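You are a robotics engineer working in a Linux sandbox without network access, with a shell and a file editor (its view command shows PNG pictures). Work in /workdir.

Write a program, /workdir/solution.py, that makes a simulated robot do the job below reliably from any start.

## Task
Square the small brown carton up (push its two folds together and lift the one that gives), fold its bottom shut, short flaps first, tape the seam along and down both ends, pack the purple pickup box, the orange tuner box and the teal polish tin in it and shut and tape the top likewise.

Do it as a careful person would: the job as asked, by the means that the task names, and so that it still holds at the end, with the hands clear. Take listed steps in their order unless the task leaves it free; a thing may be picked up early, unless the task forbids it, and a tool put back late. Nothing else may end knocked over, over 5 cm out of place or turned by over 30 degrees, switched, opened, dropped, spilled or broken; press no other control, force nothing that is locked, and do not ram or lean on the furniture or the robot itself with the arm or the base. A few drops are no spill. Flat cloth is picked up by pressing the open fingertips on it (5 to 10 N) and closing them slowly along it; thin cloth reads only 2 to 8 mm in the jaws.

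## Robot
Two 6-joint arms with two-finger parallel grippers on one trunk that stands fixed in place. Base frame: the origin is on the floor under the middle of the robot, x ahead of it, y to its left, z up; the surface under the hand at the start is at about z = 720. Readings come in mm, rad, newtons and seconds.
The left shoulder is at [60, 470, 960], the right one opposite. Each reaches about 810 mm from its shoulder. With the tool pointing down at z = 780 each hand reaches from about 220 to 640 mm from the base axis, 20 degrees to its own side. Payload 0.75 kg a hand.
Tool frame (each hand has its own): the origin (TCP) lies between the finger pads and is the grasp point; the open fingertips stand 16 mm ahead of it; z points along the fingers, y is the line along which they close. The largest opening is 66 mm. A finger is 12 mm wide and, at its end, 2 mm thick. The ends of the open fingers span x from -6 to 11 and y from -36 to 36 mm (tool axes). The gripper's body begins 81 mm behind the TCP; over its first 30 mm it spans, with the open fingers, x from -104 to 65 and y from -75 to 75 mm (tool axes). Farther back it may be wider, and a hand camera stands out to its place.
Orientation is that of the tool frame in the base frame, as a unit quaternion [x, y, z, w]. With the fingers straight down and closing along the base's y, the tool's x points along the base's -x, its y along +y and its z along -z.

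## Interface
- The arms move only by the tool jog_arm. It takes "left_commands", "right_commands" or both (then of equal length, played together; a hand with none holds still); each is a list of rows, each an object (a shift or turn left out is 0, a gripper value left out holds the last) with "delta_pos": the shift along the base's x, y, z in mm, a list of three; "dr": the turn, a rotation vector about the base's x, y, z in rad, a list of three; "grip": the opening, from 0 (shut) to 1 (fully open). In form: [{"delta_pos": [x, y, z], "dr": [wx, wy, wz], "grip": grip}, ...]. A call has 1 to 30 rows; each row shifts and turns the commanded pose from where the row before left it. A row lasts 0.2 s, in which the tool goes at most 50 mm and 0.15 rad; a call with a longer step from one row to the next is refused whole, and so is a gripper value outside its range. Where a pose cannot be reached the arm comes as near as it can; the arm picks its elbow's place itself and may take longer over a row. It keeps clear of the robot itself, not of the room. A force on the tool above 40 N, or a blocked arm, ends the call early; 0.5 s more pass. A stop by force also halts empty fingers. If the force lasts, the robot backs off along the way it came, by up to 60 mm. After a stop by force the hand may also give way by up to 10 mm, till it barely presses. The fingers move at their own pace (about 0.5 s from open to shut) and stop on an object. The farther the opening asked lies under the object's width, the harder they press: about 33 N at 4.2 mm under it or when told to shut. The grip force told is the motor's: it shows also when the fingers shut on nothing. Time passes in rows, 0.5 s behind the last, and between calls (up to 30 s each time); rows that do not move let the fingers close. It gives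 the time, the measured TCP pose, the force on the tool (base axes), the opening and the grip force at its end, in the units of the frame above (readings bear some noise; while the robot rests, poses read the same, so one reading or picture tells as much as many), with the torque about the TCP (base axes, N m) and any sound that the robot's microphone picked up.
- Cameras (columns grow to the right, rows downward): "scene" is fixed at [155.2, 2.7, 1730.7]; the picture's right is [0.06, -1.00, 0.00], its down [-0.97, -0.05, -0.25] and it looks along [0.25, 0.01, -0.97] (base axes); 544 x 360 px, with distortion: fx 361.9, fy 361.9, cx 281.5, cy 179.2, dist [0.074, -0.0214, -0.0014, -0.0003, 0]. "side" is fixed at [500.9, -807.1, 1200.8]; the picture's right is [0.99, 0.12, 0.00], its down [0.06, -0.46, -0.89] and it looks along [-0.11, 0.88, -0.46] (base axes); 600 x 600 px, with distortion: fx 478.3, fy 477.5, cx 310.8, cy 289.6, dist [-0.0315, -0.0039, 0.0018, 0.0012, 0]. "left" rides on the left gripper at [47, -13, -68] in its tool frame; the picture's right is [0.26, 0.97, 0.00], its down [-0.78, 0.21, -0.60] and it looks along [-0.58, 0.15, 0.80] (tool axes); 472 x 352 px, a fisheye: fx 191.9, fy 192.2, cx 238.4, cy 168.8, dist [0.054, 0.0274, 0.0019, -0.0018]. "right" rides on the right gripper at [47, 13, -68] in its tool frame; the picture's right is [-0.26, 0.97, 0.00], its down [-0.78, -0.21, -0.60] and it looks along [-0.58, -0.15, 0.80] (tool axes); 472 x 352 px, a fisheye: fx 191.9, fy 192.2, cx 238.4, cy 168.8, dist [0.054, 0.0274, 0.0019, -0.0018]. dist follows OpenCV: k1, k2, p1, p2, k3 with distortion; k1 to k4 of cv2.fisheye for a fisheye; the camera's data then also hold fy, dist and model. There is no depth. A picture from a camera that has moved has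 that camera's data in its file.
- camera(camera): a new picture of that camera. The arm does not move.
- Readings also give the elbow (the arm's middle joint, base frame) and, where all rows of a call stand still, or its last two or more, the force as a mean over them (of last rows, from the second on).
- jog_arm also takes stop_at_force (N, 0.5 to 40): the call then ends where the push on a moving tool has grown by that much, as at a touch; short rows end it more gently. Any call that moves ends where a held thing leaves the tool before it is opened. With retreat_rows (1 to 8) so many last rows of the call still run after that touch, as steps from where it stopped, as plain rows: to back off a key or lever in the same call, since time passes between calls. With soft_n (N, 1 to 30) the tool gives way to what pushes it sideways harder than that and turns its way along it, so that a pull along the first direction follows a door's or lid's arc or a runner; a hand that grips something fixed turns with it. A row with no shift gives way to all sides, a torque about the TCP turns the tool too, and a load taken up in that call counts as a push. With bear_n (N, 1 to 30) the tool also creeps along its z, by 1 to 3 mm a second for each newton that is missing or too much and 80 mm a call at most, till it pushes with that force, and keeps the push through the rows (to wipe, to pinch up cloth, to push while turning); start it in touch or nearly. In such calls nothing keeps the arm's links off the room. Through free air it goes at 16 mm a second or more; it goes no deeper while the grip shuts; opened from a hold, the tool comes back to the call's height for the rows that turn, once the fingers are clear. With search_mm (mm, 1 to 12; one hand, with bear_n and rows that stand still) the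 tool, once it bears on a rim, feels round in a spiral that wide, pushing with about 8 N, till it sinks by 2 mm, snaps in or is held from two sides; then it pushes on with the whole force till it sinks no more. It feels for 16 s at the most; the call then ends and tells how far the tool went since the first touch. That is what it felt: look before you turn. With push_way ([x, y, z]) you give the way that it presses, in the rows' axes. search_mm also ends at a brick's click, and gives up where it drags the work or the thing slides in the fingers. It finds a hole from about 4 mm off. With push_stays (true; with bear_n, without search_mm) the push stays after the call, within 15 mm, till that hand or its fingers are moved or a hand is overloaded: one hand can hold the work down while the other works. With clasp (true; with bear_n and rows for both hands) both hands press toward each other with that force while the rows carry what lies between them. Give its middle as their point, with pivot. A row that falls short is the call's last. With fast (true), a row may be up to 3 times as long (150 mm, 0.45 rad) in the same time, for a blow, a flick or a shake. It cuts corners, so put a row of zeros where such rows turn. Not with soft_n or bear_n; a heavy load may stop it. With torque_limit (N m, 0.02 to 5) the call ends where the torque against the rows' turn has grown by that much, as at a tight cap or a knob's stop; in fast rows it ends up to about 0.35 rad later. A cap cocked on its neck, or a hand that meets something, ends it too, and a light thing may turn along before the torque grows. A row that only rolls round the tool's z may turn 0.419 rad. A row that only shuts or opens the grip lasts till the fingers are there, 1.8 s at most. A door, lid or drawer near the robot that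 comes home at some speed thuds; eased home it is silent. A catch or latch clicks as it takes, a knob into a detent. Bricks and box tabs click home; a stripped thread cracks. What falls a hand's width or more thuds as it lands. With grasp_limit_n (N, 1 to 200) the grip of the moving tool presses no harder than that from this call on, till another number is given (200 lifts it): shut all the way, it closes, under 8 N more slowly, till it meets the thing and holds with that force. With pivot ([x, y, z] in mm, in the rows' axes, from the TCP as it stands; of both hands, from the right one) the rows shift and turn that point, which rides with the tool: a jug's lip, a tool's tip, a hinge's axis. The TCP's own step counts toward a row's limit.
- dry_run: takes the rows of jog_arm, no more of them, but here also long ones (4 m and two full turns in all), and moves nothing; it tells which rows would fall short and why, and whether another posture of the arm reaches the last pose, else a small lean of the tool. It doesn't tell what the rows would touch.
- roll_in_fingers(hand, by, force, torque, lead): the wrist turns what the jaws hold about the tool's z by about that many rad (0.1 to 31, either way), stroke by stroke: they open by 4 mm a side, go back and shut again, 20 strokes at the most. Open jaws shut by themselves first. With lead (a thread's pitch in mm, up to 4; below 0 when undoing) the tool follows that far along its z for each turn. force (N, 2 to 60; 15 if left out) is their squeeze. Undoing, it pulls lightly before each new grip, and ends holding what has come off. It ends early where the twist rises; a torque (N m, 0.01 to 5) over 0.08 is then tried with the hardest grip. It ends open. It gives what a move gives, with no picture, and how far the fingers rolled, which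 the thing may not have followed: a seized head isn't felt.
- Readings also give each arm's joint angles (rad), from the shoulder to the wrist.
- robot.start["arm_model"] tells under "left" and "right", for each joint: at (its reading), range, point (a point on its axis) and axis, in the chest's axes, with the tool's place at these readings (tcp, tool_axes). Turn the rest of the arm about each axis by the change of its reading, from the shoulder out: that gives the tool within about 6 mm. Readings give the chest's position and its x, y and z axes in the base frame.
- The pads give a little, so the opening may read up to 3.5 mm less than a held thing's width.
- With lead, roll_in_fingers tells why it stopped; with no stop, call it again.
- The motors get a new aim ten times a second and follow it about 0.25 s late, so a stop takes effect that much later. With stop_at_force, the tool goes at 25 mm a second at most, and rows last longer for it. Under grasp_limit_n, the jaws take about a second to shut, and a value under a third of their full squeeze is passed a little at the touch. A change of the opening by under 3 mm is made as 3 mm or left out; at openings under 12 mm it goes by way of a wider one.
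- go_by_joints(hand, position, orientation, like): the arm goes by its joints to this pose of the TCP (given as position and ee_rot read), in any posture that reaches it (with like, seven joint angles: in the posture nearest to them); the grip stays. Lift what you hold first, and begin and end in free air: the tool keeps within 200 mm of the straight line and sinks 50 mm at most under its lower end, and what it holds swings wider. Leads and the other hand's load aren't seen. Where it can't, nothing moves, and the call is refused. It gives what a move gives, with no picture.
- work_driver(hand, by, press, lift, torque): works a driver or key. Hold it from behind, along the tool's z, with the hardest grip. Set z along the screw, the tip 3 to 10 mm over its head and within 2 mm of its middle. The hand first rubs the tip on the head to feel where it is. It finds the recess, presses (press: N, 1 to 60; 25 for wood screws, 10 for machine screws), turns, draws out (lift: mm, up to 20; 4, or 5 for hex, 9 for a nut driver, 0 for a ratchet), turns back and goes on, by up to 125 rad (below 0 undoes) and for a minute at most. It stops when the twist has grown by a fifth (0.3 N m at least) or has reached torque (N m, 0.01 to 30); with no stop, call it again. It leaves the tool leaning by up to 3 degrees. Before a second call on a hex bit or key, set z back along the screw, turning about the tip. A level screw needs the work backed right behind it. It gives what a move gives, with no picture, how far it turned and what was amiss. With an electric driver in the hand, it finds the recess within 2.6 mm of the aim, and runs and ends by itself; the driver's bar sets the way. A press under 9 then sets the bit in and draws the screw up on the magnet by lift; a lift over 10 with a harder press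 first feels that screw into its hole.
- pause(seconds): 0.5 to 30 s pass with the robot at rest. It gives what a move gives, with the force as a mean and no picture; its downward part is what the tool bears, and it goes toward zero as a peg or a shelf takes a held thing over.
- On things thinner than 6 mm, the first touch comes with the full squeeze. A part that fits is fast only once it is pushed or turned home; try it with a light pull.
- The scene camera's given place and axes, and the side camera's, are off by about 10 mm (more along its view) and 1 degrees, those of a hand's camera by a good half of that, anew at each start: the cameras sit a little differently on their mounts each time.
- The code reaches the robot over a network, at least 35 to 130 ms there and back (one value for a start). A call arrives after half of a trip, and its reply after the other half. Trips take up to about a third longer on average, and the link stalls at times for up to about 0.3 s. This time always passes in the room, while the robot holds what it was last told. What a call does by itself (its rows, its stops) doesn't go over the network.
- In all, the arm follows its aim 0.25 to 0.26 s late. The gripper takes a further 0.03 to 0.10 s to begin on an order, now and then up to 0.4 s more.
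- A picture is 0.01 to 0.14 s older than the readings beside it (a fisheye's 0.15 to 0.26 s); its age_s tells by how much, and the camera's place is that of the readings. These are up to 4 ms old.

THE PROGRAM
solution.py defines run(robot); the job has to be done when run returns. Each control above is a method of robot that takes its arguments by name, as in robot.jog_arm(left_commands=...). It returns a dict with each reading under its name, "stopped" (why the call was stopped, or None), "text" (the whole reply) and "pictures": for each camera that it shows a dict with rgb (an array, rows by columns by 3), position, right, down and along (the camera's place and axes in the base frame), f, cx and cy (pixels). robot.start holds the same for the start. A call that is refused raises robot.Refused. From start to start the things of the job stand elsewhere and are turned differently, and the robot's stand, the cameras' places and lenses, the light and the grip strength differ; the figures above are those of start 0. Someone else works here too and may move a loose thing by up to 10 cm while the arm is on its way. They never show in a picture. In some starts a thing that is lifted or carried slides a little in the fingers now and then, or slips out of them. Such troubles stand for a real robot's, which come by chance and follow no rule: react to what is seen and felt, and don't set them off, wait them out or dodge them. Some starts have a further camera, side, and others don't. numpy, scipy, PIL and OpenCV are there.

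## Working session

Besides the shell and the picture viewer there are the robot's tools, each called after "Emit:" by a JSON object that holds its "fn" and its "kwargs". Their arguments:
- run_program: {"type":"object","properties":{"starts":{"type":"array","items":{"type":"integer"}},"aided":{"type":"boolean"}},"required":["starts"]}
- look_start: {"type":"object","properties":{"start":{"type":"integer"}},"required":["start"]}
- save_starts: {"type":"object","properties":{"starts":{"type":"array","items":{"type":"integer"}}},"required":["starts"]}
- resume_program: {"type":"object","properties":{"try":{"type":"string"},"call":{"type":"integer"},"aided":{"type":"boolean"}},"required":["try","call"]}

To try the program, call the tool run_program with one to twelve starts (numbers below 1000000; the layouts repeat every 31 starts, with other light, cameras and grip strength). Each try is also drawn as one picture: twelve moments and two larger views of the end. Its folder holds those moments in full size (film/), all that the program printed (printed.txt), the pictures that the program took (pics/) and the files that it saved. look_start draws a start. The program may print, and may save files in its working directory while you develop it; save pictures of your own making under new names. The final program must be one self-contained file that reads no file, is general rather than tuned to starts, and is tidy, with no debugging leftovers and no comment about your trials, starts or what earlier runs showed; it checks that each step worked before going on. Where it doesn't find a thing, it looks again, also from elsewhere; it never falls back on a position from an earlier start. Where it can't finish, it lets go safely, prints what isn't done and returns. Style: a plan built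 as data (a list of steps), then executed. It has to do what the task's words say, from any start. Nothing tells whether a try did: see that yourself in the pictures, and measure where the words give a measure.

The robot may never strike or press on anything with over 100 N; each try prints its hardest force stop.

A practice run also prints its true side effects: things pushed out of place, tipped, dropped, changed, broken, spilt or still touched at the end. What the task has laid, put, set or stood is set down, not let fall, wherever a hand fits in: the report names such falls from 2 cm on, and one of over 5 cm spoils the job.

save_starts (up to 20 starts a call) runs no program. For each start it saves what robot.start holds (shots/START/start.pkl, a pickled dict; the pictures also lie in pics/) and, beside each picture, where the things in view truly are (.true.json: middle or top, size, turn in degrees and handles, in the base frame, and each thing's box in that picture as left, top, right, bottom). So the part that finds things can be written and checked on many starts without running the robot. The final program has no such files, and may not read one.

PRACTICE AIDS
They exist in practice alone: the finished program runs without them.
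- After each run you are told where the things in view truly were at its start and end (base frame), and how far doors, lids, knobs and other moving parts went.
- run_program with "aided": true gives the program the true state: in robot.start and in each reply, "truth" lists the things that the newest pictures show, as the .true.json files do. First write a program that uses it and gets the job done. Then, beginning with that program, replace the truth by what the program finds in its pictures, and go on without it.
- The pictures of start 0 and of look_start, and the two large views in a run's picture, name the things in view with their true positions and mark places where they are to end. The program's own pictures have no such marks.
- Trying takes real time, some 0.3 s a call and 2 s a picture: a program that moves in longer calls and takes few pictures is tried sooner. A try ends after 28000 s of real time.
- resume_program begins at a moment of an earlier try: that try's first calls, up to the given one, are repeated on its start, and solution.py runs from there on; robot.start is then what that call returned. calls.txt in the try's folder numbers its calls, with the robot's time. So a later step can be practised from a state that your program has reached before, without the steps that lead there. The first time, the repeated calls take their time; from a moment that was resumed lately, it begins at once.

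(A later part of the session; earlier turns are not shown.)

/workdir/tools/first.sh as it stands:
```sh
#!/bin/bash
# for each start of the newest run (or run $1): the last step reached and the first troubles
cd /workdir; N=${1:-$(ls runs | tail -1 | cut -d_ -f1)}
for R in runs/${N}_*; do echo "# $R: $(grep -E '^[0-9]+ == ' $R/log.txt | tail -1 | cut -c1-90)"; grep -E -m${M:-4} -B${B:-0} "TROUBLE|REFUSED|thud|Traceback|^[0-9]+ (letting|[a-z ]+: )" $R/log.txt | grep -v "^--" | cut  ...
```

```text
truly, parts that move: small brown carton front bottom flap turns from 90 (shut) to 0 (open) degrees: 0 at the start, 0 to 0 on the way, 0 at the end; small brown carton left bottom flap turns from 90 (shut) to 0 (open) degrees: 0 at the start, 0 to 0 on the way, 0 at the end; small brown carton back bottom flap turns from 90 (shut) to 0 (open) degrees: 0 at the start, 0 to 0 on the way, 0 at the end; small brown carton left wall turns from 90 (shut) to 0 (open) degrees: 2 at the start, 2 to 2 on the way, 2 at the end; small brown carton back wall turns from 90 (shut) to 0 (open) degrees: 178 at the start, 178 to 178 on the way, 178 at the end; small brown carton left top flap turns from 90 (shut) to 0 (open) degrees: 0 at the start, 0 to 0 on the way, 0 at the end; small brown carton front top flap turns from 90 (shut) to 0 (open) degrees: 0 at the start, 0 to 0 on the way, 0 at the end; small brown carton back top flap turns from 90 (shut) to 0 (open) degrees: 0 at the start, 0 to 0 on the way, 0 at the end
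)
                                                                                                                                                                                                      ~~^^^^^^^^^^^^^^^^^^^^^
  File "solution.py", line 2623, in sh
    log(tag, *['%s e%s f%s%s' % (h.name[0], (h.at.p - h.goal.p).round(), h.force.round(), ' o%.0f' % h.gap if h.gap < 65 else '') for h in hands], told(truth_of(job, 'carton')) if SPY.truth else '')
                                                                                                                                                        ~~~~~~~~^^^^^^^^^^^^^^^
  File "solution.py", line 2615, in truth_of
    if name == 'carton': t = true_carton(SPY.truth, job.carton.shear)
                                                    ^^^^^^^^^^
  File "solution.py", line 1280, in carton
    return self.things['carton']
           ~~~~~~~~~~~^^^^^^^^^^
KeyError: 'carton'

During handling of the above exception, another exception occurred:

Traceback (most recent call last):
  File "solution.py", line 2679, in run
    log('FAILED', repr(e) if isinstance(e, Trouble) else traceback.format_exc()[-500:], [(f.name, f.lineno) for f in traceback.extract_tb(e.__traceback__)[2:5]], getattr(SPY, 'moved', '')); job.views(*job.hands); sh(job, '', *job.hands)
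                                                                                                                                                                                                                     ~~^^^^^^^^^^^^^^^^^^^^^
  File "solution.py", line 2623, in sh
    log(tag, *['%s e%s f%s%s' % (h.name[0], (h.at.p - h.goal.p).round(), h.force.round(), ' o%.0f' % h.gap if h.gap < 65 else '') for h in hands], told(truth_of(job, 'carton')) if SPY.truth else '')
                                                                                                                                                        ~~~~~~~~^^^^^^^^^^^^^^^
  File "solution.py", line 2615, in truth_of
    if name == 'carton': t = true_carton(SPY.truth, job.carton.shear)
                                                    ^^^^^^^^^^
  File "solution.py", line 1280, in carton
    return self.things['carton']
           ~~~~~~~~~~~^^^^^^^^^^
KeyError: 'carton'

start 74: the program ran to its end; ended at 1859 s after 1030 calls; force stops 0; side effects: none; picture: runs/084_start74/film.png
truly, at the start (base frame, mm): small brown carton middle [362.0, -113.0, 722.0], turned -62.0 degrees; purple pickup box middle [330.0, 100.0, 749.0], turned -169.0 degrees; small brown carton inside top [322.0, -134.0, 793.0], turned -62.0 degrees; orange tuner box middle [316.0, 194.0, 751.0], turned -176.0 degrees; teal polish tin middle [302.0, 288.0, 754.0], turned -172.0 degrees; small brown carton back wall middle [427.0, -237.0, 731.0], turned to 178.0 degrees (shut 90.0, open 0.0); small brown carton right wall middle [444.0, -268.0, 724.0], turned to 2.0 degrees (shut 90.0, open 0.0); small brown carton back top flap middle [503.0, -197.0, 731.0], turned to 0.0 degrees (shut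 90.0, open 0.0); small brown carton back bottom flap middle [351.0, -277.0, 731.0], turned to 0.0 degrees (shut 90.0, open 0.0); small brown carton right top flap middle [516.0, -229.0, 724.0], turned to -0.0 degrees (shut 90.0, open 0.0); small brown carton right bottom flap middle [371.0, -306.0, 724.0], turned to -0.0 degrees (shut 90.0, open 0.0); small brown carton left wall middle [345.0, -82.0, 728.0], turned to 2.0 degrees (shut 90.0, open 0.0); small brown carton front top flap middle [438.0, -73.0, 722.0], turned to 0.0 degrees (shut 90.0, open 0.0); small brown carton front bottom flap middle [285.0, -154.0, 722.0], turned to 0.0 degrees (shut 90.0, open 0.0); small brown carton left top flap middle [418.0, -44.0, 728.0], turned to 0.0 degrees (shut 90.0, open 0.0); small brown carton left bottom flap middle [272.0, -121.0, 728.0], turned to 0.0 degrees (shut 90.0, open 0.0)
truly, at the end (base frame, mm): small brown carton middle [341.0, -194.0, 772.0], turned 129.0 degrees; red tape gun middle [364.0, -471.0, 749.0], turned -26.0 degrees
truly, parts that move: small brown carton back wall turns from 90 (shut) to 0 (open) degrees: 178 at the start, 45 to 178 on the way, 92.7 at the end; small brown carton right wall turns from 90 (shut) to 0 (open) degrees: 2 at the start, 2 to 135 on the way, 87.3 at the end; small brown carton back top flap turns from 90 (shut) to 0 (open) degrees: 0 at the start, -3.1 to 90.4 on the way, 90.3 at the end; small brown carton back bottom flap turns from 90 (shut) to 0 (open) degrees: 0 at the start, -0.5 to 90.3 on the way, 90 at the end; small brown carton right top flap turns from 90 (shut) to 0 (open) degrees: -0 at the start, -1.3 to 113.5 on the way, 90 at the end; small brown carton right bottom flap turns from 90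 (shut) to 0 (open) degrees: -0 at the start, -4.9 to 121.8 on the way, 89.7 at the end; small brown carton left wall turns from 90 (shut) to 0 (open) degrees: 2 at the start, 2 to 135 on the way, 87.3 at the end; small brown carton front top flap turns from 90 (shut) to 0 (open) degrees: 0 at the start, -1.2 to 90.3 on the way, 90.3 at the end

start 75: the program ran to its end; ended at 1630 s after 927 calls; force stops 0; side effects: none; picture: runs/084_start75/film.png
truly, at the start (base frame, mm): small brown carton middle [439.0, -159.0, 722.0], turned -103.0 degrees; purple pickup box middle [379.0, 175.0, 749.0], turned 77.0 degrees; small brown carton inside top [395.0, -150.0, 793.0], turned -103.0 degrees; orange tuner box middle [470.0, 148.0, 751.0], turned 70.0 degrees; teal polish tin middle [561.0, 122.0, 754.0], turned 74.0 degrees; small brown carton back bottom flap middle [324.0, -277.0, 731.0], turned to 0.0 degrees (shut 90.0, open 0.0); small brown carton front bottom flap middle [354.0, -140.0, 722.0], turned to 0.0 degrees (shut 90.0, open 0.0); small brown carton back wall middle [408.0, -296.0, 731.0], turned to 178.0 degrees (shut 90.0, open 0.0); small brown carton left bottom flap middle [366.0, -107.0, 728.0], turned to 0.0 degrees (shut 90.0, open 0.0); small brown carton left wall middle [446.0, -125.0, 728.0], turned to 2.0 degrees (shut 90.0, open 0.0); small brown carton right bottom flap middle [320.0, -312.0, 724.0], turned to -0.0 degrees (shut 90.0, open 0.0); small brown carton back top flap middle [492.0, -315.0, 731.0], turned to 0.0 degrees (shut 90.0, open 0.0); small brown carton front top flap middle [523.0, -178.0, 722.0], turned to 0.0 degrees (shut 90.0, open 0.0); small brown carton left top flap middle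 [527.0, -143.0, 728.0], turned to 0.0 degrees (shut 90.0, open 0.0); order board middle [470.0, 148.0, 724.0], turned 74.0 degrees; red tape gun middle [392.0, -544.0, 749.0], turned -5.0 degrees
truly, at the end (base frame, mm): small brown carton middle [338.0, -190.0, 772.0], turned 126.0 degrees; small brown carton inside top [396.0, -148.0, 728.0], turned 126.0 degrees; red tape gun middle [393.0, -524.0, 749.0], turned 9.0 degrees
truly, parts that move: small brown carton back bottom flap turns from 90 (shut) to 0 (open) degrees: 0 at the start, -1.5 to 90.3 on the way, 90 at the end; small brown carton front bottom flap turns from 90 (shut) to 0 (open) degrees: 0 at the start, -0.1 to 90.4 on the way, 90 at the end; small brown carton back wall turns from 90 (shut) to 0 (open) degrees: 178 at the start, 45 to 178 on the way, 91.8 at the end; small brown carton left bottom flap turns from 90 (shut) to 0 (open) degrees: 0 at the start, -3.8 to 124.7 on the way, 89.7 at the end; small brown carton left wall turns from 90 (shut) to 0 (open) degrees: 2 at the start, 2 to 135 on the way, 88.2 at the end; small brown carton right bottom flap turns from 90 (shut) to 0 (open) degrees: -0 at the start, -5 to 121.6 on the way, 89.7 at the end; small brown carton back top flap turns from 90 (shut) to 0 (open) degrees: 0 at the start, -1 to 90.4 on the way, 90.3 at the end; small brown carton front top flap turns from 90 (shut) to 0 (open) degrees: 0 at the start, -1.5 to 90.3 on the way, 90.2 at the end

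start 76: the program ran to its end; ended at 1710 s after 930 calls; force stops 0; side effects: none; picture: runs/084_start76/film.png
truly, at the start (base frame, mm): small brown carton middle [405.0, -157.0, 722.0], turned -95.0 degrees; purple pickup box middle [416.0, 273.0, 749.0], turned 17.0 degrees; small brown carton inside top [360.0, -153.0, 793.0], turned -95.0 degrees; orange tuner box middle [440.0, 181.0, 751.0], turned 10.0 degrees; teal polish tin middle [463.0, 89.0, 754.0], turned 14.0 degrees; order board middle [440.0, 181.0, 724.0], turned 14.0 degrees; small brown carton back wall middle [393.0, -296.0, 731.0], turned to 178.0 degrees (shut 90.0, open 0.0); small brown carton left wall middle [408.0, -122.0, 728.0], turned to 2.0 degrees (shut 90.0, open 0.0); small brown carton front bottom flap middle [319.0, -149.0, 722.0], turned to 0.0 degrees (shut 90.0, open 0.0); small brown carton left bottom flap middle [326.0, -114.0, 728.0], turned to 0.0 degrees (shut 90.0, open 0.0); small brown carton back bottom flap middle [307.0, -288.0, 731.0], turned to 0.0 degrees (shut 90.0, open 0.0); small brown carton right wall middle [390.0, -331.0, 724.0], turned to 2.0 degrees (shut 90.0, open 0.0); small brown carton right bottom flap middle [307.0, -324.0, 724.0], turned to -0.0 degrees (shut 90.0, open 0.0); small brown carton left top flap middle [490.0, -129.0, 728.0], turned to 0.0 degrees (shut 90.0, open 0.0); small brown carton front top flap middle [491.0, -164.0, 722.0], turned to 0.0 degrees (shut 90.0, open 0.0); small brown carton back top flap middle [479.0, -304.0, 731.0], turned to 0.0 degrees (shut 90.0, open 0.0)
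truly, at the end (base frame, mm): small brown carton middle [344.0, -191.0, 772.0], turned 128.0 degrees; red tape gun middle [418.0, -516.0, 749.0], turned 15.0 degrees
truly, parts that move: small brown carton back wall turns from 90 (shut) to 0 (open) degrees: 178 at the start, 45 to 178 on the way, 92.7 at the end; small brown carton left wall turns from 90 (shut) to 0 (open) degrees: 2 at the start, 2 to 135 on the way, 87.3 at the end; small brown carton front bottom flap turns from 90 (shut) to 0 (open) degrees: 0 at the start, 0 to 90.3 on the way, 90 at the end; small brown carton left bottom flap turns from 90 (shut) to 0 (open) degrees: 0 at the start, -4.9 to 124.6 on the way, 89.7 at the end; small brown carton back bottom flap turns from 90 (shut) to 0 (open) degrees: 0 at the start, -1.8 to 90.3 on the way, 90 at the end; small brown carton right wall turns from 90 (shut) to 0 (open) degrees: 2 at the start, 2 to 135 on the way, 87.3 at the end; small brown carton right bottom flap turns from 90 (shut) to 0 (open) degrees: -0 at the start, -3.8 to 121.9 on the way, 89.7 at the end; small brown carton left top flap turns from 90 (shut) to 0 (open) degrees: 0 at the start, 0 to 125 on the way, 90 at the end

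start 77: the program ran to its end; ended at 1109 s after 627 calls; force stops 0; side effects: none; picture: runs/084_start77/film.png
truly, at the start (base frame, mm): small brown carton middle [313.0, -117.0, 722.0], turned -87.0 degrees; purple pickup box middle [484.0, 107.0, 749.0], turned -167.0 degrees; small brown carton inside top [268.0, -119.0, 793.0], turned -87.0 degrees; orange tuner box middle [468.0, 201.0, 751.0], turned -174.0 degrees; teal polish tin middle [452.0, 295.0, 754.0], turned -170.0 degrees; order board middle [468.0, 201.0, 724.0], turned -170.0 degrees; small brown carton left wall middle [310.0, -82.0, 728.0], turned to 2.0 degrees (shut 90.0, open 0.0); small brown carton left top flap middle [393.0, -77.0, 728.0], turned to 0.0 degrees (shut 90.0, open 0.0); small brown carton front top flap middle [399.0, -112.0, 722.0], turned to 0.0 degrees (shut 90.0, open 0.0); small brown carton back wall middle [321.0, -256.0, 731.0], turned to 178.0 degrees (shut 90.0, open 0.0); small brown carton left bottom flap middle [228.0, -87.0, 728.0], turned to 0.0 degrees (shut 90.0, open 0.0); small brown carton front bottom flap middle [226.0, -122.0, 722.0], turned to 0.0 degrees (shut 90.0, open 0.0); small brown carton back top flap middle [407.0, -251.0, 731.0], turned to 0.0 degrees (shut 90.0, open 0.0); small brown carton back bottom flap middle [235.0, -261.0, 731.0], turned to 0.0 degrees (shut 90.0, open 0.0); small brown carton right wall middle [323.0, -292.0, 724.0], turned to 2.0 degrees (shut 90.0, open 0.0); small brown carton right top flap middle [405.0, -287.0, 724.0], turned to -0.0 degrees (shut 90.0, open 0.0)
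truly, at the end (base frame, mm): small brown carton middle [364.0, -240.0, 772.0], turned 127.0 degrees; purple pickup box middle [299.0, 100.0, 740.0], turned -93.0 degrees; small brown carton inside top [422.0, -197.0, 728.0], turned 127.0 degrees; orange tuner box middle [468.0, 201.0, 751.0], turned -174.0 degrees; teal polish tin middle [452.0, 295.0, 754.0], turned -170.0 degrees; red tape gun middle [392.0, -472.0, 749.0], turned 23.0 degrees; small brown carton front top flap middle [364.0, -239.0, 859.0], turned to 0.5 degrees (shut 90.0, open 0.0); small brown carton left top flap middle [484.0, -280.0, 855.0], turned to 0.0 degrees (shut 90.0, open 0.0)
truly, parts that move: small brown carton left wall turns from 90 (shut) to 0 (open) degrees: 2 at the start, 2 to 135 on the way, 87.3 at the end; small brown carton left top flap turns from 90 (shut) to 0 (open) degrees: 0 at the start, 0 to 0 on the way, 0 at the end; small brown carton front top flap turns from 90 (shut) to 0 (open) degrees: 0 at the start, -1 to 2.1 on the way, 0.5 at the end; small brown carton back wall turns from 90 (shut) to 0 (open) degrees: 178 at the start, 45 to 178 on the way, 92.7 at the end; small brown carton left bottom flap turns from 90 (shut) to 0 (open) degrees: 0 at the start, -5 to 124.3 on the way, 89.9 at the end; small brown carton front bottom flap turns from 90 (shut) to 0 (open) degrees: 0 at the start, 0 to 90.4 on the way, 90.2 at the end; small brown carton back top flap turns from 90 (shut) to 0 (open) degrees: 0 at the start, -2.3 to 3.1 on the way, 0.4 at the end; small brown carton back bottom flap turns from 90 (shut) to 0 (open) degrees: 0 at the start, -2.8 to 90.3 on the way, 90.2 at the end

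start 78: the program ran to its end; ended at 1673 s after 923 calls; force stops 0; side effects: none; picture: runs/084_start78/film.png
truly, at the start (base frame, mm): small brown carton middle [460.0, -22.0, 722.0], turned -107.0 degrees; purple pickup box middle [445.0, 209.0, 749.0], turned 95.0 degrees; small brown carton inside top [417.0, -9.0, 793.0], turned -107.0 degrees; orange tuner box middle [540.0, 212.0, 751.0], turned 88.0 degrees; teal polish tin middle [635.0, 215.0, 754.0], turned 92.0 degrees; order board middle [540.0, 212.0, 724.0], turned 92.0 degrees; small brown carton back bottom flap middle [336.0, -130.0, 731.0], turned to 0.0 degrees (shut 90.0, open 0.0); small brown carton left bottom flap middle [391.0, 36.0, 728.0], turned to 0.0 degrees (shut 90.0, open 0.0); small brown carton right bottom flap middle [330.0, -165.0, 724.0], turned to -0.0 degrees (shut 90.0, open 0.0); small brown carton back wall middle [419.0, -156.0, 731.0], turned to 178.0 degrees (shut 90.0, open 0.0); small brown carton front bottom flap middle [377.0, 3.0, 722.0], turned to 0.0 degrees (shut 90.0, open 0.0); small brown carton left wall middle [470.0, 12.0, 728.0], turned to 2.0 degrees (shut 90.0, open 0.0); small brown carton right wall middle [408.0, -190.0, 724.0], turned to 2.0 degrees (shut 90.0, open 0.0); small brown carton back top flap middle [501.0, -181.0, 731.0], turned to 0.0 degrees (shut 90.0, open 0.0); small brown carton left top flap middle [549.0, -13.0, 728.0], turned to 0.0 degrees (shut 90.0, open 0.0); small brown carton front top flap middle [542.0, -47.0, 722.0], turned to 0.0 degrees (shut 90.0, open 0.0)
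truly, at the end (base frame, mm): small brown carton middle [341.0, -193.0, 772.0], turned 127.0 degrees; red tape gun middle [394.0, -381.0, 749.0], turned 30.0 degrees
truly, parts that move: small brown carton back bottom flap turns from 90 (shut) to 0 (open) degrees: 0 at the start, -0.7 to 90.3 on the way, 90 at the end; small brown carton left bottom flap turns from 90 (shut) to 0 (open) degrees: 0 at the start, -2.9 to 124.2 on the way, 89.7 at the end; small brown carton right bottom flap turns from 90 (shut) to 0 (open) degrees: -0 at the start, -4.9 to 122 on the way, 89.7 at the end; small brown carton back wall turns from 90 (shut) to 0 (open) degrees: 178 at the start, 45 to 178 on the way, 92.7 at the end; small brown carton front bottom flap turns from 90 (shut) to 0 (open) degrees: 0 at the start, 0 to 90.3 on the way, 90 at the end; small brown carton left wall turns from 90 (shut) to 0 (open) degrees: 2 at the start, 2 to 135 on the way, 87.3 at the end; small brown carton right wall turns from 90 (shut) to 0 (open) degrees: 2 at the start, 2 to 135 on the way, 87.3 at the end; small brown carton back top flap turns from 90 (shut) to 0 (open) degrees: 0 at the start, -1.7 to 90.3 on the way, 90.3 at the end
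```

```bash
cd /workdir; M=6 W=190 tools/first.sh 084; python3 tools/tape2.py 084
```

```text
# runs/084_start67: 599 == 9 pack the orange box t1117
132 square the carton up: the right fingers have slipped over the fold
132 TROUBLE [('square_up', 1589)] 
620 pack the orange box: a finger has landed on the orange box
620 TROUBLE [('pack', 2444), ('pass_on', 2398), ('pick', 2352)] [(555, 'purple pickup box'), (591, 'purple pickup box')]
651 pack the orange box: a finger has landed on the orange box
651 TROUBLE [('pack', 2444), ('pass_on', 2398), ('pick', 2352)] [(555, 'purple pickup box'), (591, 'purple pickup box')]
# runs/084_start68: 937 == end t1704 cpu164 [(547, 'purple pickup box'), (696, 'purple pickup box'), (696, 'or
# runs/084_start69: 252 == 5 tape the bottom t483
343 tape the bottom: stopped in row 1 (right hand): the arm was blocked; the commanded pose is now the measured one
343 TROUBLE [('tape', 2207), ('tape_second_half', 2160), ('lay', 2132), ('land_on_second_end', 2121)] 
350 letting go: a pose was out of reach
354 letting go: a pose was out of reach
357 letting go: a pose was out of reach
358  ! heard: snap, thud
# runs/084_start70: 906 == end t1580 cpu141 [(504, 'purple pickup box'), (682, 'purple pickup box'), (682, 'or
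561 pack the orange box: stopped in row 5 (right hand): the held thing left the tool; the commanded pose is now the measured one
561 TROUBLE [('pack', 2451), ('move', 353), ('send', 348)] [(504, 'purple pickup box')]
# runs/084_start71: 775 == 13 tape the top t1399
226  REFUSED go_by_joints it found no way there; nothing moved
810  ! stopped in row 30 (right hand): the held thing left the tool; the commanded pose is now the measured one heard: thud
810 tape the top: stopped in row 30 (right hand): the held thing left the tool; the commanded pose is now the measured one
810 TROUBLE [('tape', 2205), ('take_gun', 2004), ('move', 353), ('send', 348)] [(535, 'purple pickup box'), (681, 'purple pickup box'), (681, 'orange tuner box'), (681, 'teal polish tin')]
838 tape the top: the gun is not to be seen
838 TROUBLE [('tape', 2204), ('find_again', 1378), ('find', 1374)] [(535, 'purple pickup box'), (681, 'purple pickup box'), (681, 'orange tuner box'), (681, 'teal polish tin')]
# runs/084_start72: 935 == end t1685 cpu164 [(603, 'orange tuner box'), (711, 'purple pickup box'), (711, 'ora
630 pack the tin: stopped in row 6 (left hand): the held thing left the tool; the commanded pose is now the measured one
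630 TROUBLE [('pack', 2444), ('pass_on', 2400), ('move', 353), ('send', 348)] [(603, 'orange tuner box')]
# runs/084_start73: 0 == 0 look round and calibrate t0
21 look round and calibrate: the carton is not to be seen
21 TROUBLE [('survey', 1408), ('find', 1374)] 
# runs/084_start74: 1030 == end t1858 cpu169 [(640, 'purple pickup box'), (644, 'purple pickup box'), (707, 'o
382 tape the bottom: the tape does not hold the seam and both ends
382 TROUBLE [('tape', 2212)] 
# runs/084_start75: 927 == end t1630 cpu156 [(501, 'purple pickup box'), (545, 'orange tuner box'), (546, 'ora
549 pack the orange box: the orange box has moved
549 TROUBLE [('pack', 2449), ('pick', 2343), ('check', 1352)] [(501, 'purple pickup box'), (545, 'orange tuner box'), (546, 'orange tuner box')]
# runs/084_start76: 930 == end t1710 cpu159 [(544, 'purple pickup box'), (690, 'purple pickup box'), (690, 'or
# runs/084_start77: 437 == 8 pack the purple box t869
475 pack the purple box: a finger has landed on the purple box
475 TROUBLE [('pack', 2444), ('pass_on', 2398), ('pick', 2352)] 
535 pack the purple box: a finger has landed on the purple box
535 TROUBLE [('pack', 2449), ('pick', 2352)] [(535, 'purple pickup box')]
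567 pack the purple box: stopped in row 13 (right hand): the arm was blocked; the commanded pose is now the measured one
567 TROUBLE [('pack', 2451), ('move', 353), ('send', 348)] [(535, 'purple pickup box')]
# runs/084_start78: 923 == end t1672 cpu166 [(698, 'purple pickup box'), (698, 'orange tuner box'), (698, 'tea
67@350 <-6,2> w0 w-8 w-10 <-2,3> t-1 t-2 t-2 t-3 t-4 <3,-5> e-10 e-8 e-8 S e-8 e-8!126 s12 l12 r12
68@322 <-1,3> w3 w5 <-4,-1> t-3 t-3 t-1 t3 t4 <415,-834> e-4 e-3 e0 S e-1 e0!124 s12 l12 r12
68@834 <-2,1> w9 w6 S w8 <-4,0> t-2 t-3 t3 t8 t8 <10,-2> e2 e4 S e5 S e5 e5!124 s12 l12 r12
69@283 <-2,2> w-2 w3 <-1,3> t0 t-3 t5 t3 t4 <631,-649> TROUBLE land_on_second_end
70@282 <-1,-2> w0 w0 <0,2> t0 t0 t2 t1 t-1 <3,3> e-7 e-5 e-3 S e-3 e-4!127 s12 l12 r12
70@807 <0,-5> w-2 S w1 <0,-1> t-4 t-3 t0 t2 t1 <4,-1> e-4 e-6 S e-4 S s12 l12 r12
71@291 <0,-2> w-1 w7 <-5,3> t10 t9 t13 t8 t7 <467,-697> e-3 e-2 e0 S s12 l12 r12
71@806 TROUBLE send
72@304 <0,2> w2 w3 <0,0> t-11 t-9 t-9 t-9 t-7 <4,3> e-12 e-10 e-10 S s12 l12 r12
72@836 <1,-2> S w3 S w5 <-1,3> t-7 t-4 t-3 t-6 t-6 <5,1> e-11 e-13 S e-9 S e-8!126 s12 l12 r12
74@279 <-1,3> w-2 w-2 <1,-10> S t-16 t-15 t-30 t-29 t-9 t-14 t-12 t-12 t-15 <9,-21> e-14 e-12 e-10 S s11 TROUBLE tape
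74@405 <-1,3> w-1 w1 <-1,4> t14 t15 t-8 t-9 t-10 t-13 t-13 <7,-12> e-21!124 e-18 e-18 S e-31 e-33!124 e-29!124 e-27 e-12 e-12 e-11 e-10 e-7 S s12 l12 r12
74@929 <0,3> w1 S w2 <-7,12> t8 t6 t7 t6 t7 <720,-962> e-4 e-3 S e-2 S s12 l12 r12
75@280 <-1,-2> w-3 w1 <2,-5> t-2 t-2 t-4 t0 t-4 <2,3> e-2 e-1 e1 S s12 l12 r12
75@827 <-2,-1> w-4 S w3 <1,-3> t-8 t-8 t-8 t-7 t-7 <4,2> e-9 e-8 S e-9 S s12 l12 r12
76@325 <-1,0> w-2 w3 <0,9> t4 t2 t1 t-2 t-4 <2,4> e-13 e-12 e-9 S s12 l12 r12
76@829 <0,-2> w1 S w0 <0,5> t-1 t2 t6 t2 t-1 <3,-1> e-6 e-4 S e-4 S s12 l12 r12
77@299 <-4,3> w-3 w2 <-3,5> t0 t-1 t2 t3 t8 <1,0> e3 e3 e4 S s12 l12 r12
78@304 <0,-1> w-1 w1 <-3,2> t0 t1 t0 t0 t-3 <2,-1> e-8 e-6 e-5 S s12 l12 r12
78@822 <1,-1> w3 S w5 <-3,6> t2 t1 t6 t1 t-1 <3,-1> e0 e-2 S e-2 S s12 l12 r12
```

```bash
cd /workdir; cat src/f_job.py src/j_pack.py
```

```text
# ---------------------------------------------------------------------------------------------------------------------
# What is known of the bench, and the moves and looks that all steps share
# ---------------------------------------------------------------------------------------------------------------------
PARK = (285, 552, 1090, 20, 10, 0)
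LOOKOUTS = [(450, 200, 920, -80, 50, 160), (280, -30, 940, 10, 25, -5), (330, 100, 970, -30, 20, 0),
            (420, 220, 920, -125, 35, -35), (270, -30, 930, 20, 50, -130), (260, 290, 920, -80, 30, -25)]


def posture(hand, row):
    """Joint angles for a row of x, y, z, azimuth, tilt and roll of the left hand; mirrored for the right one."""
    x, y, z, toward, tilt, roll = row
    return hand.track([Pose(vec(x, y * hand.side, z), aim(toward * hand.side, tilt, roll * hand.side))], False)[0][0]


def lack(have, ample):
    """A cost that is 0 where there is ample room and 1 where there is none."""
    return max(0.0, 1 - have / ample) ** 2


def strain(hand, poses, boxes):
    """The cost of following the poses past the boxes, and the joint angles to begin with."""
    options, steps = [], in_step({hand: poses}, 200, 50)[hand]
    hardest = int(np.argmax([norm(pose.force) for pose in steps]))
    for flipped in (False, True):
        q, room = hand.track(steps, flipped)
        cost = lack(room, 0.2) + 0.02 * (flipped != (hand.joints[4] < 0))
        if cost < 30:
            stretch = norm(hand.pose(q[hardest] + hand.give(q[hardest], steps[hardest])).p - hand.pose(q[hardest]).p)
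            cost += lack(62 - stretch, 12) + lack(hand.clearance(q, boxes, max(pose.gap or 0 for pose in poses)).min(), 25)
        options.append((cost, q[0]))
    return min(options, key=lambda option: option[0])


def room_for(thing, boxes):
    """How far the thing keeps off the boxes, seen from above."""
    corners = np.array([box.corners() for box in thing.boxes()])[:, BOX_EDGES]
    points = corners[:, :, :1] + (corners[:, :, 1:] - corners[:, :, :1]) * np.linspace(0, 1, 5)[:, None]
    return min(replace(box, size=box.size + Z * 400).distance(points).min() for box in boxes)


def descend(cost, values, steps):
    """Values near the given ones at which the cost is low, by trying ever shorter steps along each of them."""
    values = np.array(values, float)
    best = cost(values)
    for size in (1, 0.5, 0.25):
        for _ in range(6):
            tries = [values + step * size for step in np.concatenate([np.diag(steps), -np.diag(steps)])]
            costs = [cost(attempt) for attempt in tries]
            if min(costs) >= best:
                break
            best, values = min(costs), tries[int(np.argmin(costs))]
    return best, values


def minimise(cost, *ranges):
    """The least cost and its values, from the best few points of a grid."""
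    starts = sorted(product(*ranges), key=cost)[:3]
    return min((descend(cost, start, [(r[1] - r[0]) / 2 for r in ranges]) for start in starts), key=lambda found: found[0])


class Job(Rig):
    def __init__(self, robot):
        super().__init__(robot)
        self.errors = {name: np.zeros(6) for name in ('scene', 'side') if name in robot.start['pictures']}
        self.things, self.leaflet, self.gun_home, self.gun_left = {}, [], None, None

    @property
    def carton(self):
        return self.things['carton']

    def resting(self, *but):
        """The things that no hand holds."""
        return [thing for name, thing in self.things.items() if name not in (*but, self.left.holds, self.right.holds)]

    def obstacles(self, *but):
        return self.leaflet + [box for thing in self.resting(*but) for box in thing.boxes()]

    def views(self, *hands, fixed=None):
        """New pictures from the hands' cameras and from those that stand still."""
        if hands:
            self.wait(0.5)
        return [view_of(self.call('camera', camera=name)['pictures'][name], name, self.hands, self.errors.get(name))
                for name in [*(self.errors if fixed is None else fixed), *(hand.name for hand in hands)]]

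    def go(self, hand, joints, gap=JAWS):
        """Go through free air to the joint angles, round the carton rather than between its flaps."""
        self.swing(hand, joints, self.obstacles() + [thing.hull() for thing in self.resting() if isinstance(thing, Carton)], gap)

    def park(self, *hands):
        for hand in hands or self.hands:
            if np.abs(posture(hand, PARK) - hand.joints).max() > 0.15:
                self.go(hand, posture(hand, PARK))

    def reach(self, hand, poses, *touched):
        """Go to the first pose in a posture from which the hand can follow the rest."""
        cost, q = strain(hand, poses, self.obstacles(*touched))
        if cost > 2.5:
            raise Trouble(f'the {hand.name} hand has no room for its next move')
        self.go(hand, q, poses[0].gap)

    def grasp(self, hand, what, least, most, force=200):
        self.grip({hand: 0}, grasp_limit_n=force)
        if not least < hand.gap < most:
            raise Trouble(f'the {what} is not between the fingers')
        hand.holds = what

    def effort(self, paths, *touched):
        boxes = self.obstacles(*touched)
        return sum(strain(hand, poses, boxes)[0] for hand, poses in paths.items())

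    def both(self, pairs):
        """Paths for the two hands from pairs of poses."""
        return {hand: list(poses) for hand, poses in zip(self.hands, zip(*pairs))}

    def look(self, name, views, guesses=(), radius=0, angle=0):
        """Bring a thing's place up to date, searching so far round the guesses. False if it is not seen there."""
        guesses = list(guesses or [self.things[name]])
        if radius:
            afar, yaws = [view for view in views if not view.hand], np.arange(-angle, angle + 1, 3)
            peaks = sorted((peak for guess in guesses for peak in sweep(guess, afar, radius, yaws)), key=lambda peak: -peak[0])
            guesses = guesses[:1] + [guess for _, guess in peaks[:5]]
        (found,), result = best_fit(guesses, views, self.resting(name, 'board'))
        seen = result.match > (0.4 if name == 'carton' else 0.3) and result.count > 12
        if seen:
            self.things[name] = found
        self.noted(name, found, result)
        return seen

    def see(self, name, *guesses):
        """Find a thing again, with the hands out of the way."""
        self.park()
        views = self.views()
        if not any(self.look(name, views, guesses, radius, angle) for radius, angle in ((39, 15), (126, 36), (220, 90))):
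            raise Trouble(f'the {name} is not where or as it should be')
        return self.things[name]

    def check(self, name, *hands):
        """A last look at a thing from the hands that are about to touch it."""
        before = self.things[name]
        if not self.look(name, self.views(*hands)) or norm(self.things[name].middle - before.middle) > 20:
            raise Trouble(f'the {name} has moved')
        return self.things[name]

    def noted(self, *what):
        pass

    def find(self, name, thing, around, radius):
        """Look for a thing that lies flat: with the hands parked, then from elsewhere, and at last farther round."""
        def all_views():
            self.park()
            yield self.views(self.right if name == 'gun' else self.left)
            for hand, row in product(self.hands, LOOKOUTS[1:3]):
                self.park(self.other(hand))
                self.go(hand, posture(hand, row))
                yield self.views(hand, fixed=())

        tried = []
        for views in all_views():
            if self.spot_in(views, name, thing, around, radius):
                return
            tried.append(views)
        if not any(self.spot_in(views, name, thing, around, 2.5 * radius) for views in tried):
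            raise Trouble(f'the {name} is not to be seen')

    def find_again(self, name):
        """Find a box, the tin or the gun near its last place, on the board or beside it."""
        self.find(name, self.things[name], self.things[name].middle, 170)
        thing, (board,) = self.things[name], self.things['board'].boxes()
        if name in goods():
            raised = board.distance(at_height(thing.middle, board.middle[2])) < 0
            self.things[name] = replace(thing, middle=thing.laid().middle + Z * board.size[2] * raised)
            self.park()
            self.look(name, self.views(self.left))
        return self.things[name]

    def spot_in(self, views, name, thing, around, radius):
        """Whether the thing shows by its colours in any of the views from above, and then by its edges in all of them."""
        guesses = []
        for view in (copy(view) for view in views if view.name != 'side'):
            view.usable = view.usable.copy()
            for box in self.obstacles(name, 'board', *(goods() if name == 'board' else ())):
                view.leave_out(box.corners(), 0)
            guesses += spot(thing, view, around, radius)
        return bool(guesses) and self.look(name, views, guesses)


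def survey(job):
    """Find all things, and learn from them where the cameras and the fingertips truly are."""
    job.things.clear()
    job.park()
    fixed = job.views()
    job.leaflet = find_leaflet(fixed[0])
    wanted = [('carton', flat_carton(), vec(400, -150, 0), 280), ('board', order_board(), vec(420, 200, 0), 280),
              *((name, thing, vec(420, 200, 0), 330) for name, thing in goods().items())]
    for name, *search in wanted:
        if not job.spot_in(fixed[:1], name, *search):
            job.find(name, *search)
            job.park()
    views = list(fixed)
    for hand in job.hands:
        for row in LOOKOUTS:
            job.go(hand, posture(hand, row))
            views += job.views(hand, fixed=())
        job.park(hand)
    marks = ['carton', 'board', 'purple box', 'orange box']
    fitted, offs = calibrate([job.things[name] for name in marks], views, job.hands)
    if fixed[0] not in offs or min(sum(view.hand is hand for view in offs) for hand in job.hands) < 4:
        raise Trouble('the pictures do not agree with each other')
    job.errors = {view.name: offs[view] for view in fixed if view in offs}
    job.things.update(zip(marks, fitted))
    views = job.views()
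    for name, *search in wanted:
        if name not in marks or not job.look(name, views):
            job.find(name, *search)
    job.find('gun', Gun(vec(0, 0, TABLE + 29), np.eye(3)), vec(420, -470, 0), 240)
    job.gun_home = job.gun_left = job.things['gun']


# ---------------------------------------------------------------------------------------------------------------------
# Turning the carton over and packing it
# ---------------------------------------------------------------------------------------------------------------------
TURNING, PACKING = (385, -125, -70), (418, -195, -52)
AXLE, FLOOR, CARRYING, STOWING_TILT = 60, TABLE + 2 * CARD, TABLE + 245, 24
SLOTS = {'purple box': 54, 'orange box': -54, 'tin': 0}


def clasping(carton, stance, height, angle, back, push):
    """The left tip, on which the carton turns, and the right fingers, which turn it by its other end wall."""
    along, middle = carton.axes[:, 0], at_height(carton.middle, TABLE + height)
    half = along * (LONG / 2 + CARD + back)
    driver = turn(along, angle) @ aim(carton.yaw + 180, 90 - 12 * cosd(angle), 180)
    return (Pose.touching(middle - half + Z * 8, aim(carton.yaw + stance[0], stance[1]), TIP_HIGH, 0, along * push),
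            Pose.touching(middle + half, driver, TIP, 40, -along * push))


def turning(carton, stance):
    start = 2 * LONG_HINGE + FLAP - AXLE
    return [clasping(carton, stance, *stage) for stage in (
        (start + 60, 0, 45, 0), (start, 0, 25, 0), (start, 0, 4, 0), (start, 0, 0, 13),
        *((180, angle, 0, 13) for angle in range(0, 181, 15)),
        (AXLE + 35, 180, 0, 13), (AXLE, 180, 0, 13), (AXLE, 180, 0, 1), (AXLE + 4, 180, 30, 0), (AXLE + 150, 180, 45, 0))]


def turning_site(job):
    """The least cost of turning the carton over, and the place for it."""
    def cost(place):
        carton = standing_carton(*place, BOTTOM)
        return (job.effort(job.both(turning(carton, (-15, 54))), 'carton') + lack(room_for(carton, job.obstacles('carton')), 36)
                + job.effort({hand: [cornering(carton, hand, 52, 45)] for hand in job.hands}, 'carton')
                + norm(np.subtract(place, TURNING) / (400, 400, 100)))

    return minimise(cost, (385, 345), (-125, -80, -35), (-70, -54))


def turn_over(job):
    def stance_for(carton):
        return min(((round(job.effort(job.both(turning(carton, stance)), 'carton'), 1), stance)
                    for stance in product((-15, -25, 0, 15), (54, 48, 60))), key=lambda found: found[0])

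    if job.carton.upper_end == TOP:
        return
    least, place = with_gun_aside(job, turning_site)
    log('  turning at', place, '%.2f' % least)
    bring(job, *place)
    stance = stance_for(job.carton)[1]
    for hand, path in job.both(turning(job.carton, stance)).items():
        job.reach(hand, path, 'carton')
    carton = job.check('carton', *job.hands)
    _, ready, near, clasped, lifted, *rolls, low, down, eased, back, clear = turning(carton, stance)
    job.settle(job.both([ready]))
    job.move(job.both([near, clasped]), speed=25)
    sh(job, 'clasped %s' % (stance,), *job.hands)
    job.move(job.both([lifted]), speed=50)
    sh(job, 'lifted', *job.hands)
    for k in range(0, 12, 4):
        job.move(job.both(rolls[k:k + 4]), spin=28)
        sh(job, 'rolled', *job.hands)
    job.move(job.both([low]), speed=50)
    sh(job, 'low', *job.hands)
    job.move(job.both([down]), speed=20)
    sh(job, 'down', *job.hands)
    job.move(job.both([eased]), speed=30)
    sh(job, 'eased', *job.hands)
    job.move(job.both([back, clear]), speed=70)
    job.things['carton'] = standing_carton(*carton.middle[:2], carton.yaw, TOP)
    job.see('carton')


def astride(thing, side, tilt, ahead=0, depth=8):
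    """Open fingers across a box or a tin, with the tool tilted along it or so far to the side of that."""
    return Pose(thing.middle + heading(thing.yaw + side) * ahead + Z * (thing.size[2] / 2 - depth), aim(thing.yaw + side, tilt), JAWS)


def leaning(grip, lean):
    return grip.turned(np.cross(grip.R[:, 1], Z), lean, grip.p - Z * 8)


def holding(held, thing):
    """The hand's pose that brings the thing in it to this place."""
    R = thing.axes @ held.axes.T
    return Pose(thing.middle - R @ held.middle, R)


def sides_of(thing):
    return range(0, 360, 20 if isinstance(thing, Tin) else 180)


def packing_grip(thing, side):
    """The hand has to keep to the carton's far wall, so it takes a box off its middle."""
    return astride(thing, side, STOWING_TILT, -2 if isinstance(thing, Tin) else 21, min(9, thing.size[2] - 35))


def stowed(carton, along, height, lean=0):
    """The hand's pose in the carton, so far along it, so high above the table and leaning so far toward that end."""
    far = heading(carton.yaw + 90)
    return Pose(at_height(carton.middle + carton.axes[:, 0] * along + far * 28, TABLE + height),
                turn(far, -lean) @ aim(carton.yaw + 90, STOWING_TILT))


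def stowing(carton, grip, slot):
    """From the grip to as deep in the carton as the hand fits: in its middle, but a little toward the slot."""
    end = stowed(carton, slot / 4, 51)
    return [replace(pose, p=at_height(pose.p, CARRYING), gap=None) for pose in (grip, end)] + [end + Z * 60, end]


def carrying_effort(job, hand, name, grip, path):
    """The cost of taking the thing by the grip and going along the path."""
    near = np.array([hand.joints_near(grip.back(distance), hand.joints) for distance in (0, 32, 65)])
    inside = [other for other in SLOTS if packed(job, other)]
    return (strain(hand, [grip.back(65), grip, *path], job.obstacles(name, 'carton', *inside))[0]
            + 3 * lack(hand.clearance(near, [job.carton.hull()]).min(), 30))


def best_packing(job, name, thing):
    """The least cost at which the right hand packs the thing from where it is, and the side from which it grips."""
    def cost(side):
        grip = packing_grip(thing, side)
        return carrying_effort(job, job.right, name, grip, stowing(job.carton, grip, SLOTS[name]))

    outward = azimuth(thing.middle - job.right.shoulder) - thing.yaw
    side = min(sides_of(thing), key=lambda side: abs(wrap(side - outward)))
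    return cost(side), side


def pick(job, hand, name, gripping, force, lean=0):
    """Take a box or the tin, after a last look with the hand's own camera. Leaning pads bring it into line with them."""
    job.check(name, hand)
    job.look(name, job.views(hand, fixed=()))
    thing = job.things[name]
    level = gripping(thing)
    grip = leaning(level, lean)
    job.settle({hand: grip.back(32)}, within=1.5, speed=70)
    job.move({hand: grip}, speed=40)
    ri(job, 'astride', hand, name)
    if hand.miss[2] > 7:
        raise Trouble(f'a finger has landed on the {name}')
    job.grasp(hand, name, thing.size[1] - 6, thing.size[1] + 4, force)
    held, hand.source = thing.within(hand.at), hand.at
    hand.held = replace(held, middle=held.middle * (1, 0, 1), axes=thing.within(level).axes)
    ri(job, 'held', hand, name)


def set_down(job, hand, name, end):
    job.settle({hand: end + Z * 12}, speed=60)
    ri(job, 'low', hand, name)
    job.touch(hand, -Z, 12)
    job.shift({hand: -Z * 3}, speed=15)
    ri(job, 'down', hand, name)
    job.things[name] = hand.held.carried(hand.at).laid()
    job.let_go(hand, JAWS)
    ri(job, 'open', hand, name)


def pass_on(job, name):
    """The left hand sets the thing on a free spot of the table, turned as the right hand needs it."""
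    def placed(x, y, yaw):
        return thing.placed(vec(x, y, 0), yaw).laid()

    def path(grip, held, goal):
        return [replace(grip + Z * 62, gap=None), holding(held, goal) + Z * 75, holding(held, goal)]

    def spot_cost(values):
        goal = placed(*values)
        return (best_packing(job, name, goal)[0] + carrying_effort(job, hand, name, astride(goal, 180, 0), [])
                + lack(room_for(goal, [PLATE, job.carton.hull(), *job.obstacles(name, 'carton')]), 25))

    def cost(choice):
        yaw, side, tilt, lean = choice
        level = astride(thing, side, tilt)
        grip, goal = leaning(level, lean), placed(x, y, yaw)
        return (carrying_effort(job, hand, name, grip, path(grip, thing.within(level), goal))
                + abs(tilt) / 200 + abs(lean) / 30 + abs(wrap(yaw - thing.yaw)) / 3000)

    hand, thing = job.left, job.things[name]
    least, (x, y, yaw) = minimise(spot_cost, range(250, 440, 45), range(-60, 100, 35), (50, 75))
    yaws, leans = (range(0, 360, 60), [0]) if isinstance(thing, Tin) else ((yaw, yaw + 180), (0, 6, -6, 12, -12))
    yaw, side, tilt, lean = choice = min(product(yaws, sides_of(thing), (0, 12, -12, 24, -24), leans), key=cost)
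    log('  spot', np.round([x, y, yaw]), choice[1:], '%.2f %.2f' % (least, cost(choice)))
    level = astride(thing, side, tilt)
    grip = leaning(level, lean)
    job.reach(hand, [grip.back(65), grip, *path(grip, thing.within(level), placed(x, y, yaw))], name, 'carton')
    pick(job, hand, name, lambda thing: astride(thing, side, tilt), 14, lean)
    *over, end = path(hand.goal, hand.held, placed(x, y, yaw))
    job.move({hand: over}, speed=120)
    set_down(job, hand, name, end)
    job.shift({hand: Z * 60}, speed=90)
    job.find_again(name)


def packed(job, name):
    return job.carton.hull().distance(job.things[name].middle) < -15


def still_packed(job, name):
    """Whether the thing shows in the carton, or else is nowhere to be seen beside it."""
    if not packed(job, name):
        return False
    job.park()
    views = job.views(fixed=['scene'])
    if not job.look(name, views):
        job.spot_in(views, name, job.things[name].laid(), job.carton.middle, 300)
    return packed(job, name)


def shove_to_end(job, name):
    """Take the box anew by its upper edge and slide it to its end, leaning so as to stay clear of the short flap."""
    hand, thing = job.right, job.things[name]
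    grip = replace(hand.goal, p=at_height(hand.at.p, FLOOR + thing.size[2] + 2))
    held = thing.within(grip)
    job.settle({hand: grip}, within=1.5, speed=30)
    job.grasp(hand, name, thing.size[1] - 6, thing.size[1] + 4, 15)
    ri(job, 'again', hand, name)
    end = stowed(job.carton, SLOTS[name], 65, 17 * np.sign(SLOTS[name]))
    job.move({hand: [grip + Z * 10, end]}, speed=30, spin=10)
    ri(job, 'at end', hand, name)
    job.things[name] = held.carried(hand.at).laid(FLOOR)
    job.let_go(hand, JAWS)
    ri(job, 'open', hand, name)
    job.shift({hand: -end.R[:, 2] * 20 + Z * 12}, speed=50)


def pack(job, name):
    hand = job.right
    if still_packed(job, name):
        return
    bring(job, *PACKING)
    if best_packing(job, name, job.find_again(name))[0] > 0.9:
        pass_on(job, name)
    thing, along = job.things[name], SLOTS[name]
    side = best_packing(job, name, thing)[1]
    grip = packing_grip(thing, side)
    job.reach(hand, [grip.back(65), grip, *stowing(job.carton, grip, along)], 'carton', *SLOTS)
    pick(job, hand, name, lambda thing: packing_grip(thing, side), 200)
    high, over, inside, end = stowing(job.carton, hand.goal, along)
    job.move({hand: [high, over]}, speed=120)
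    job.settle({hand: over + -Z * 20})
    ri(job, 'over', hand, name)
    job.settle({hand: inside}, speed=60)
    ri(job, 'inside', hand, name)
    job.touch(hand, -Z, 60, 0, 6)
    ri(job, 'down', hand, name)
    job.things[name] = hand.held.carried(hand.at).laid(FLOOR)
    job.let_go(hand, min(JAWS, thing.size[1] + 12))
    ri(job, 'open', hand, name)
    if along and hand.at.p[2] < end.p[2] + 22:
        shove_to_end(job, name)
    job.move({hand: [inside, over]}, speed=70)
    job.see('carton')
    if not still_packed(job, name):
        raise Trouble(f'the {name} is not in the carton')
```

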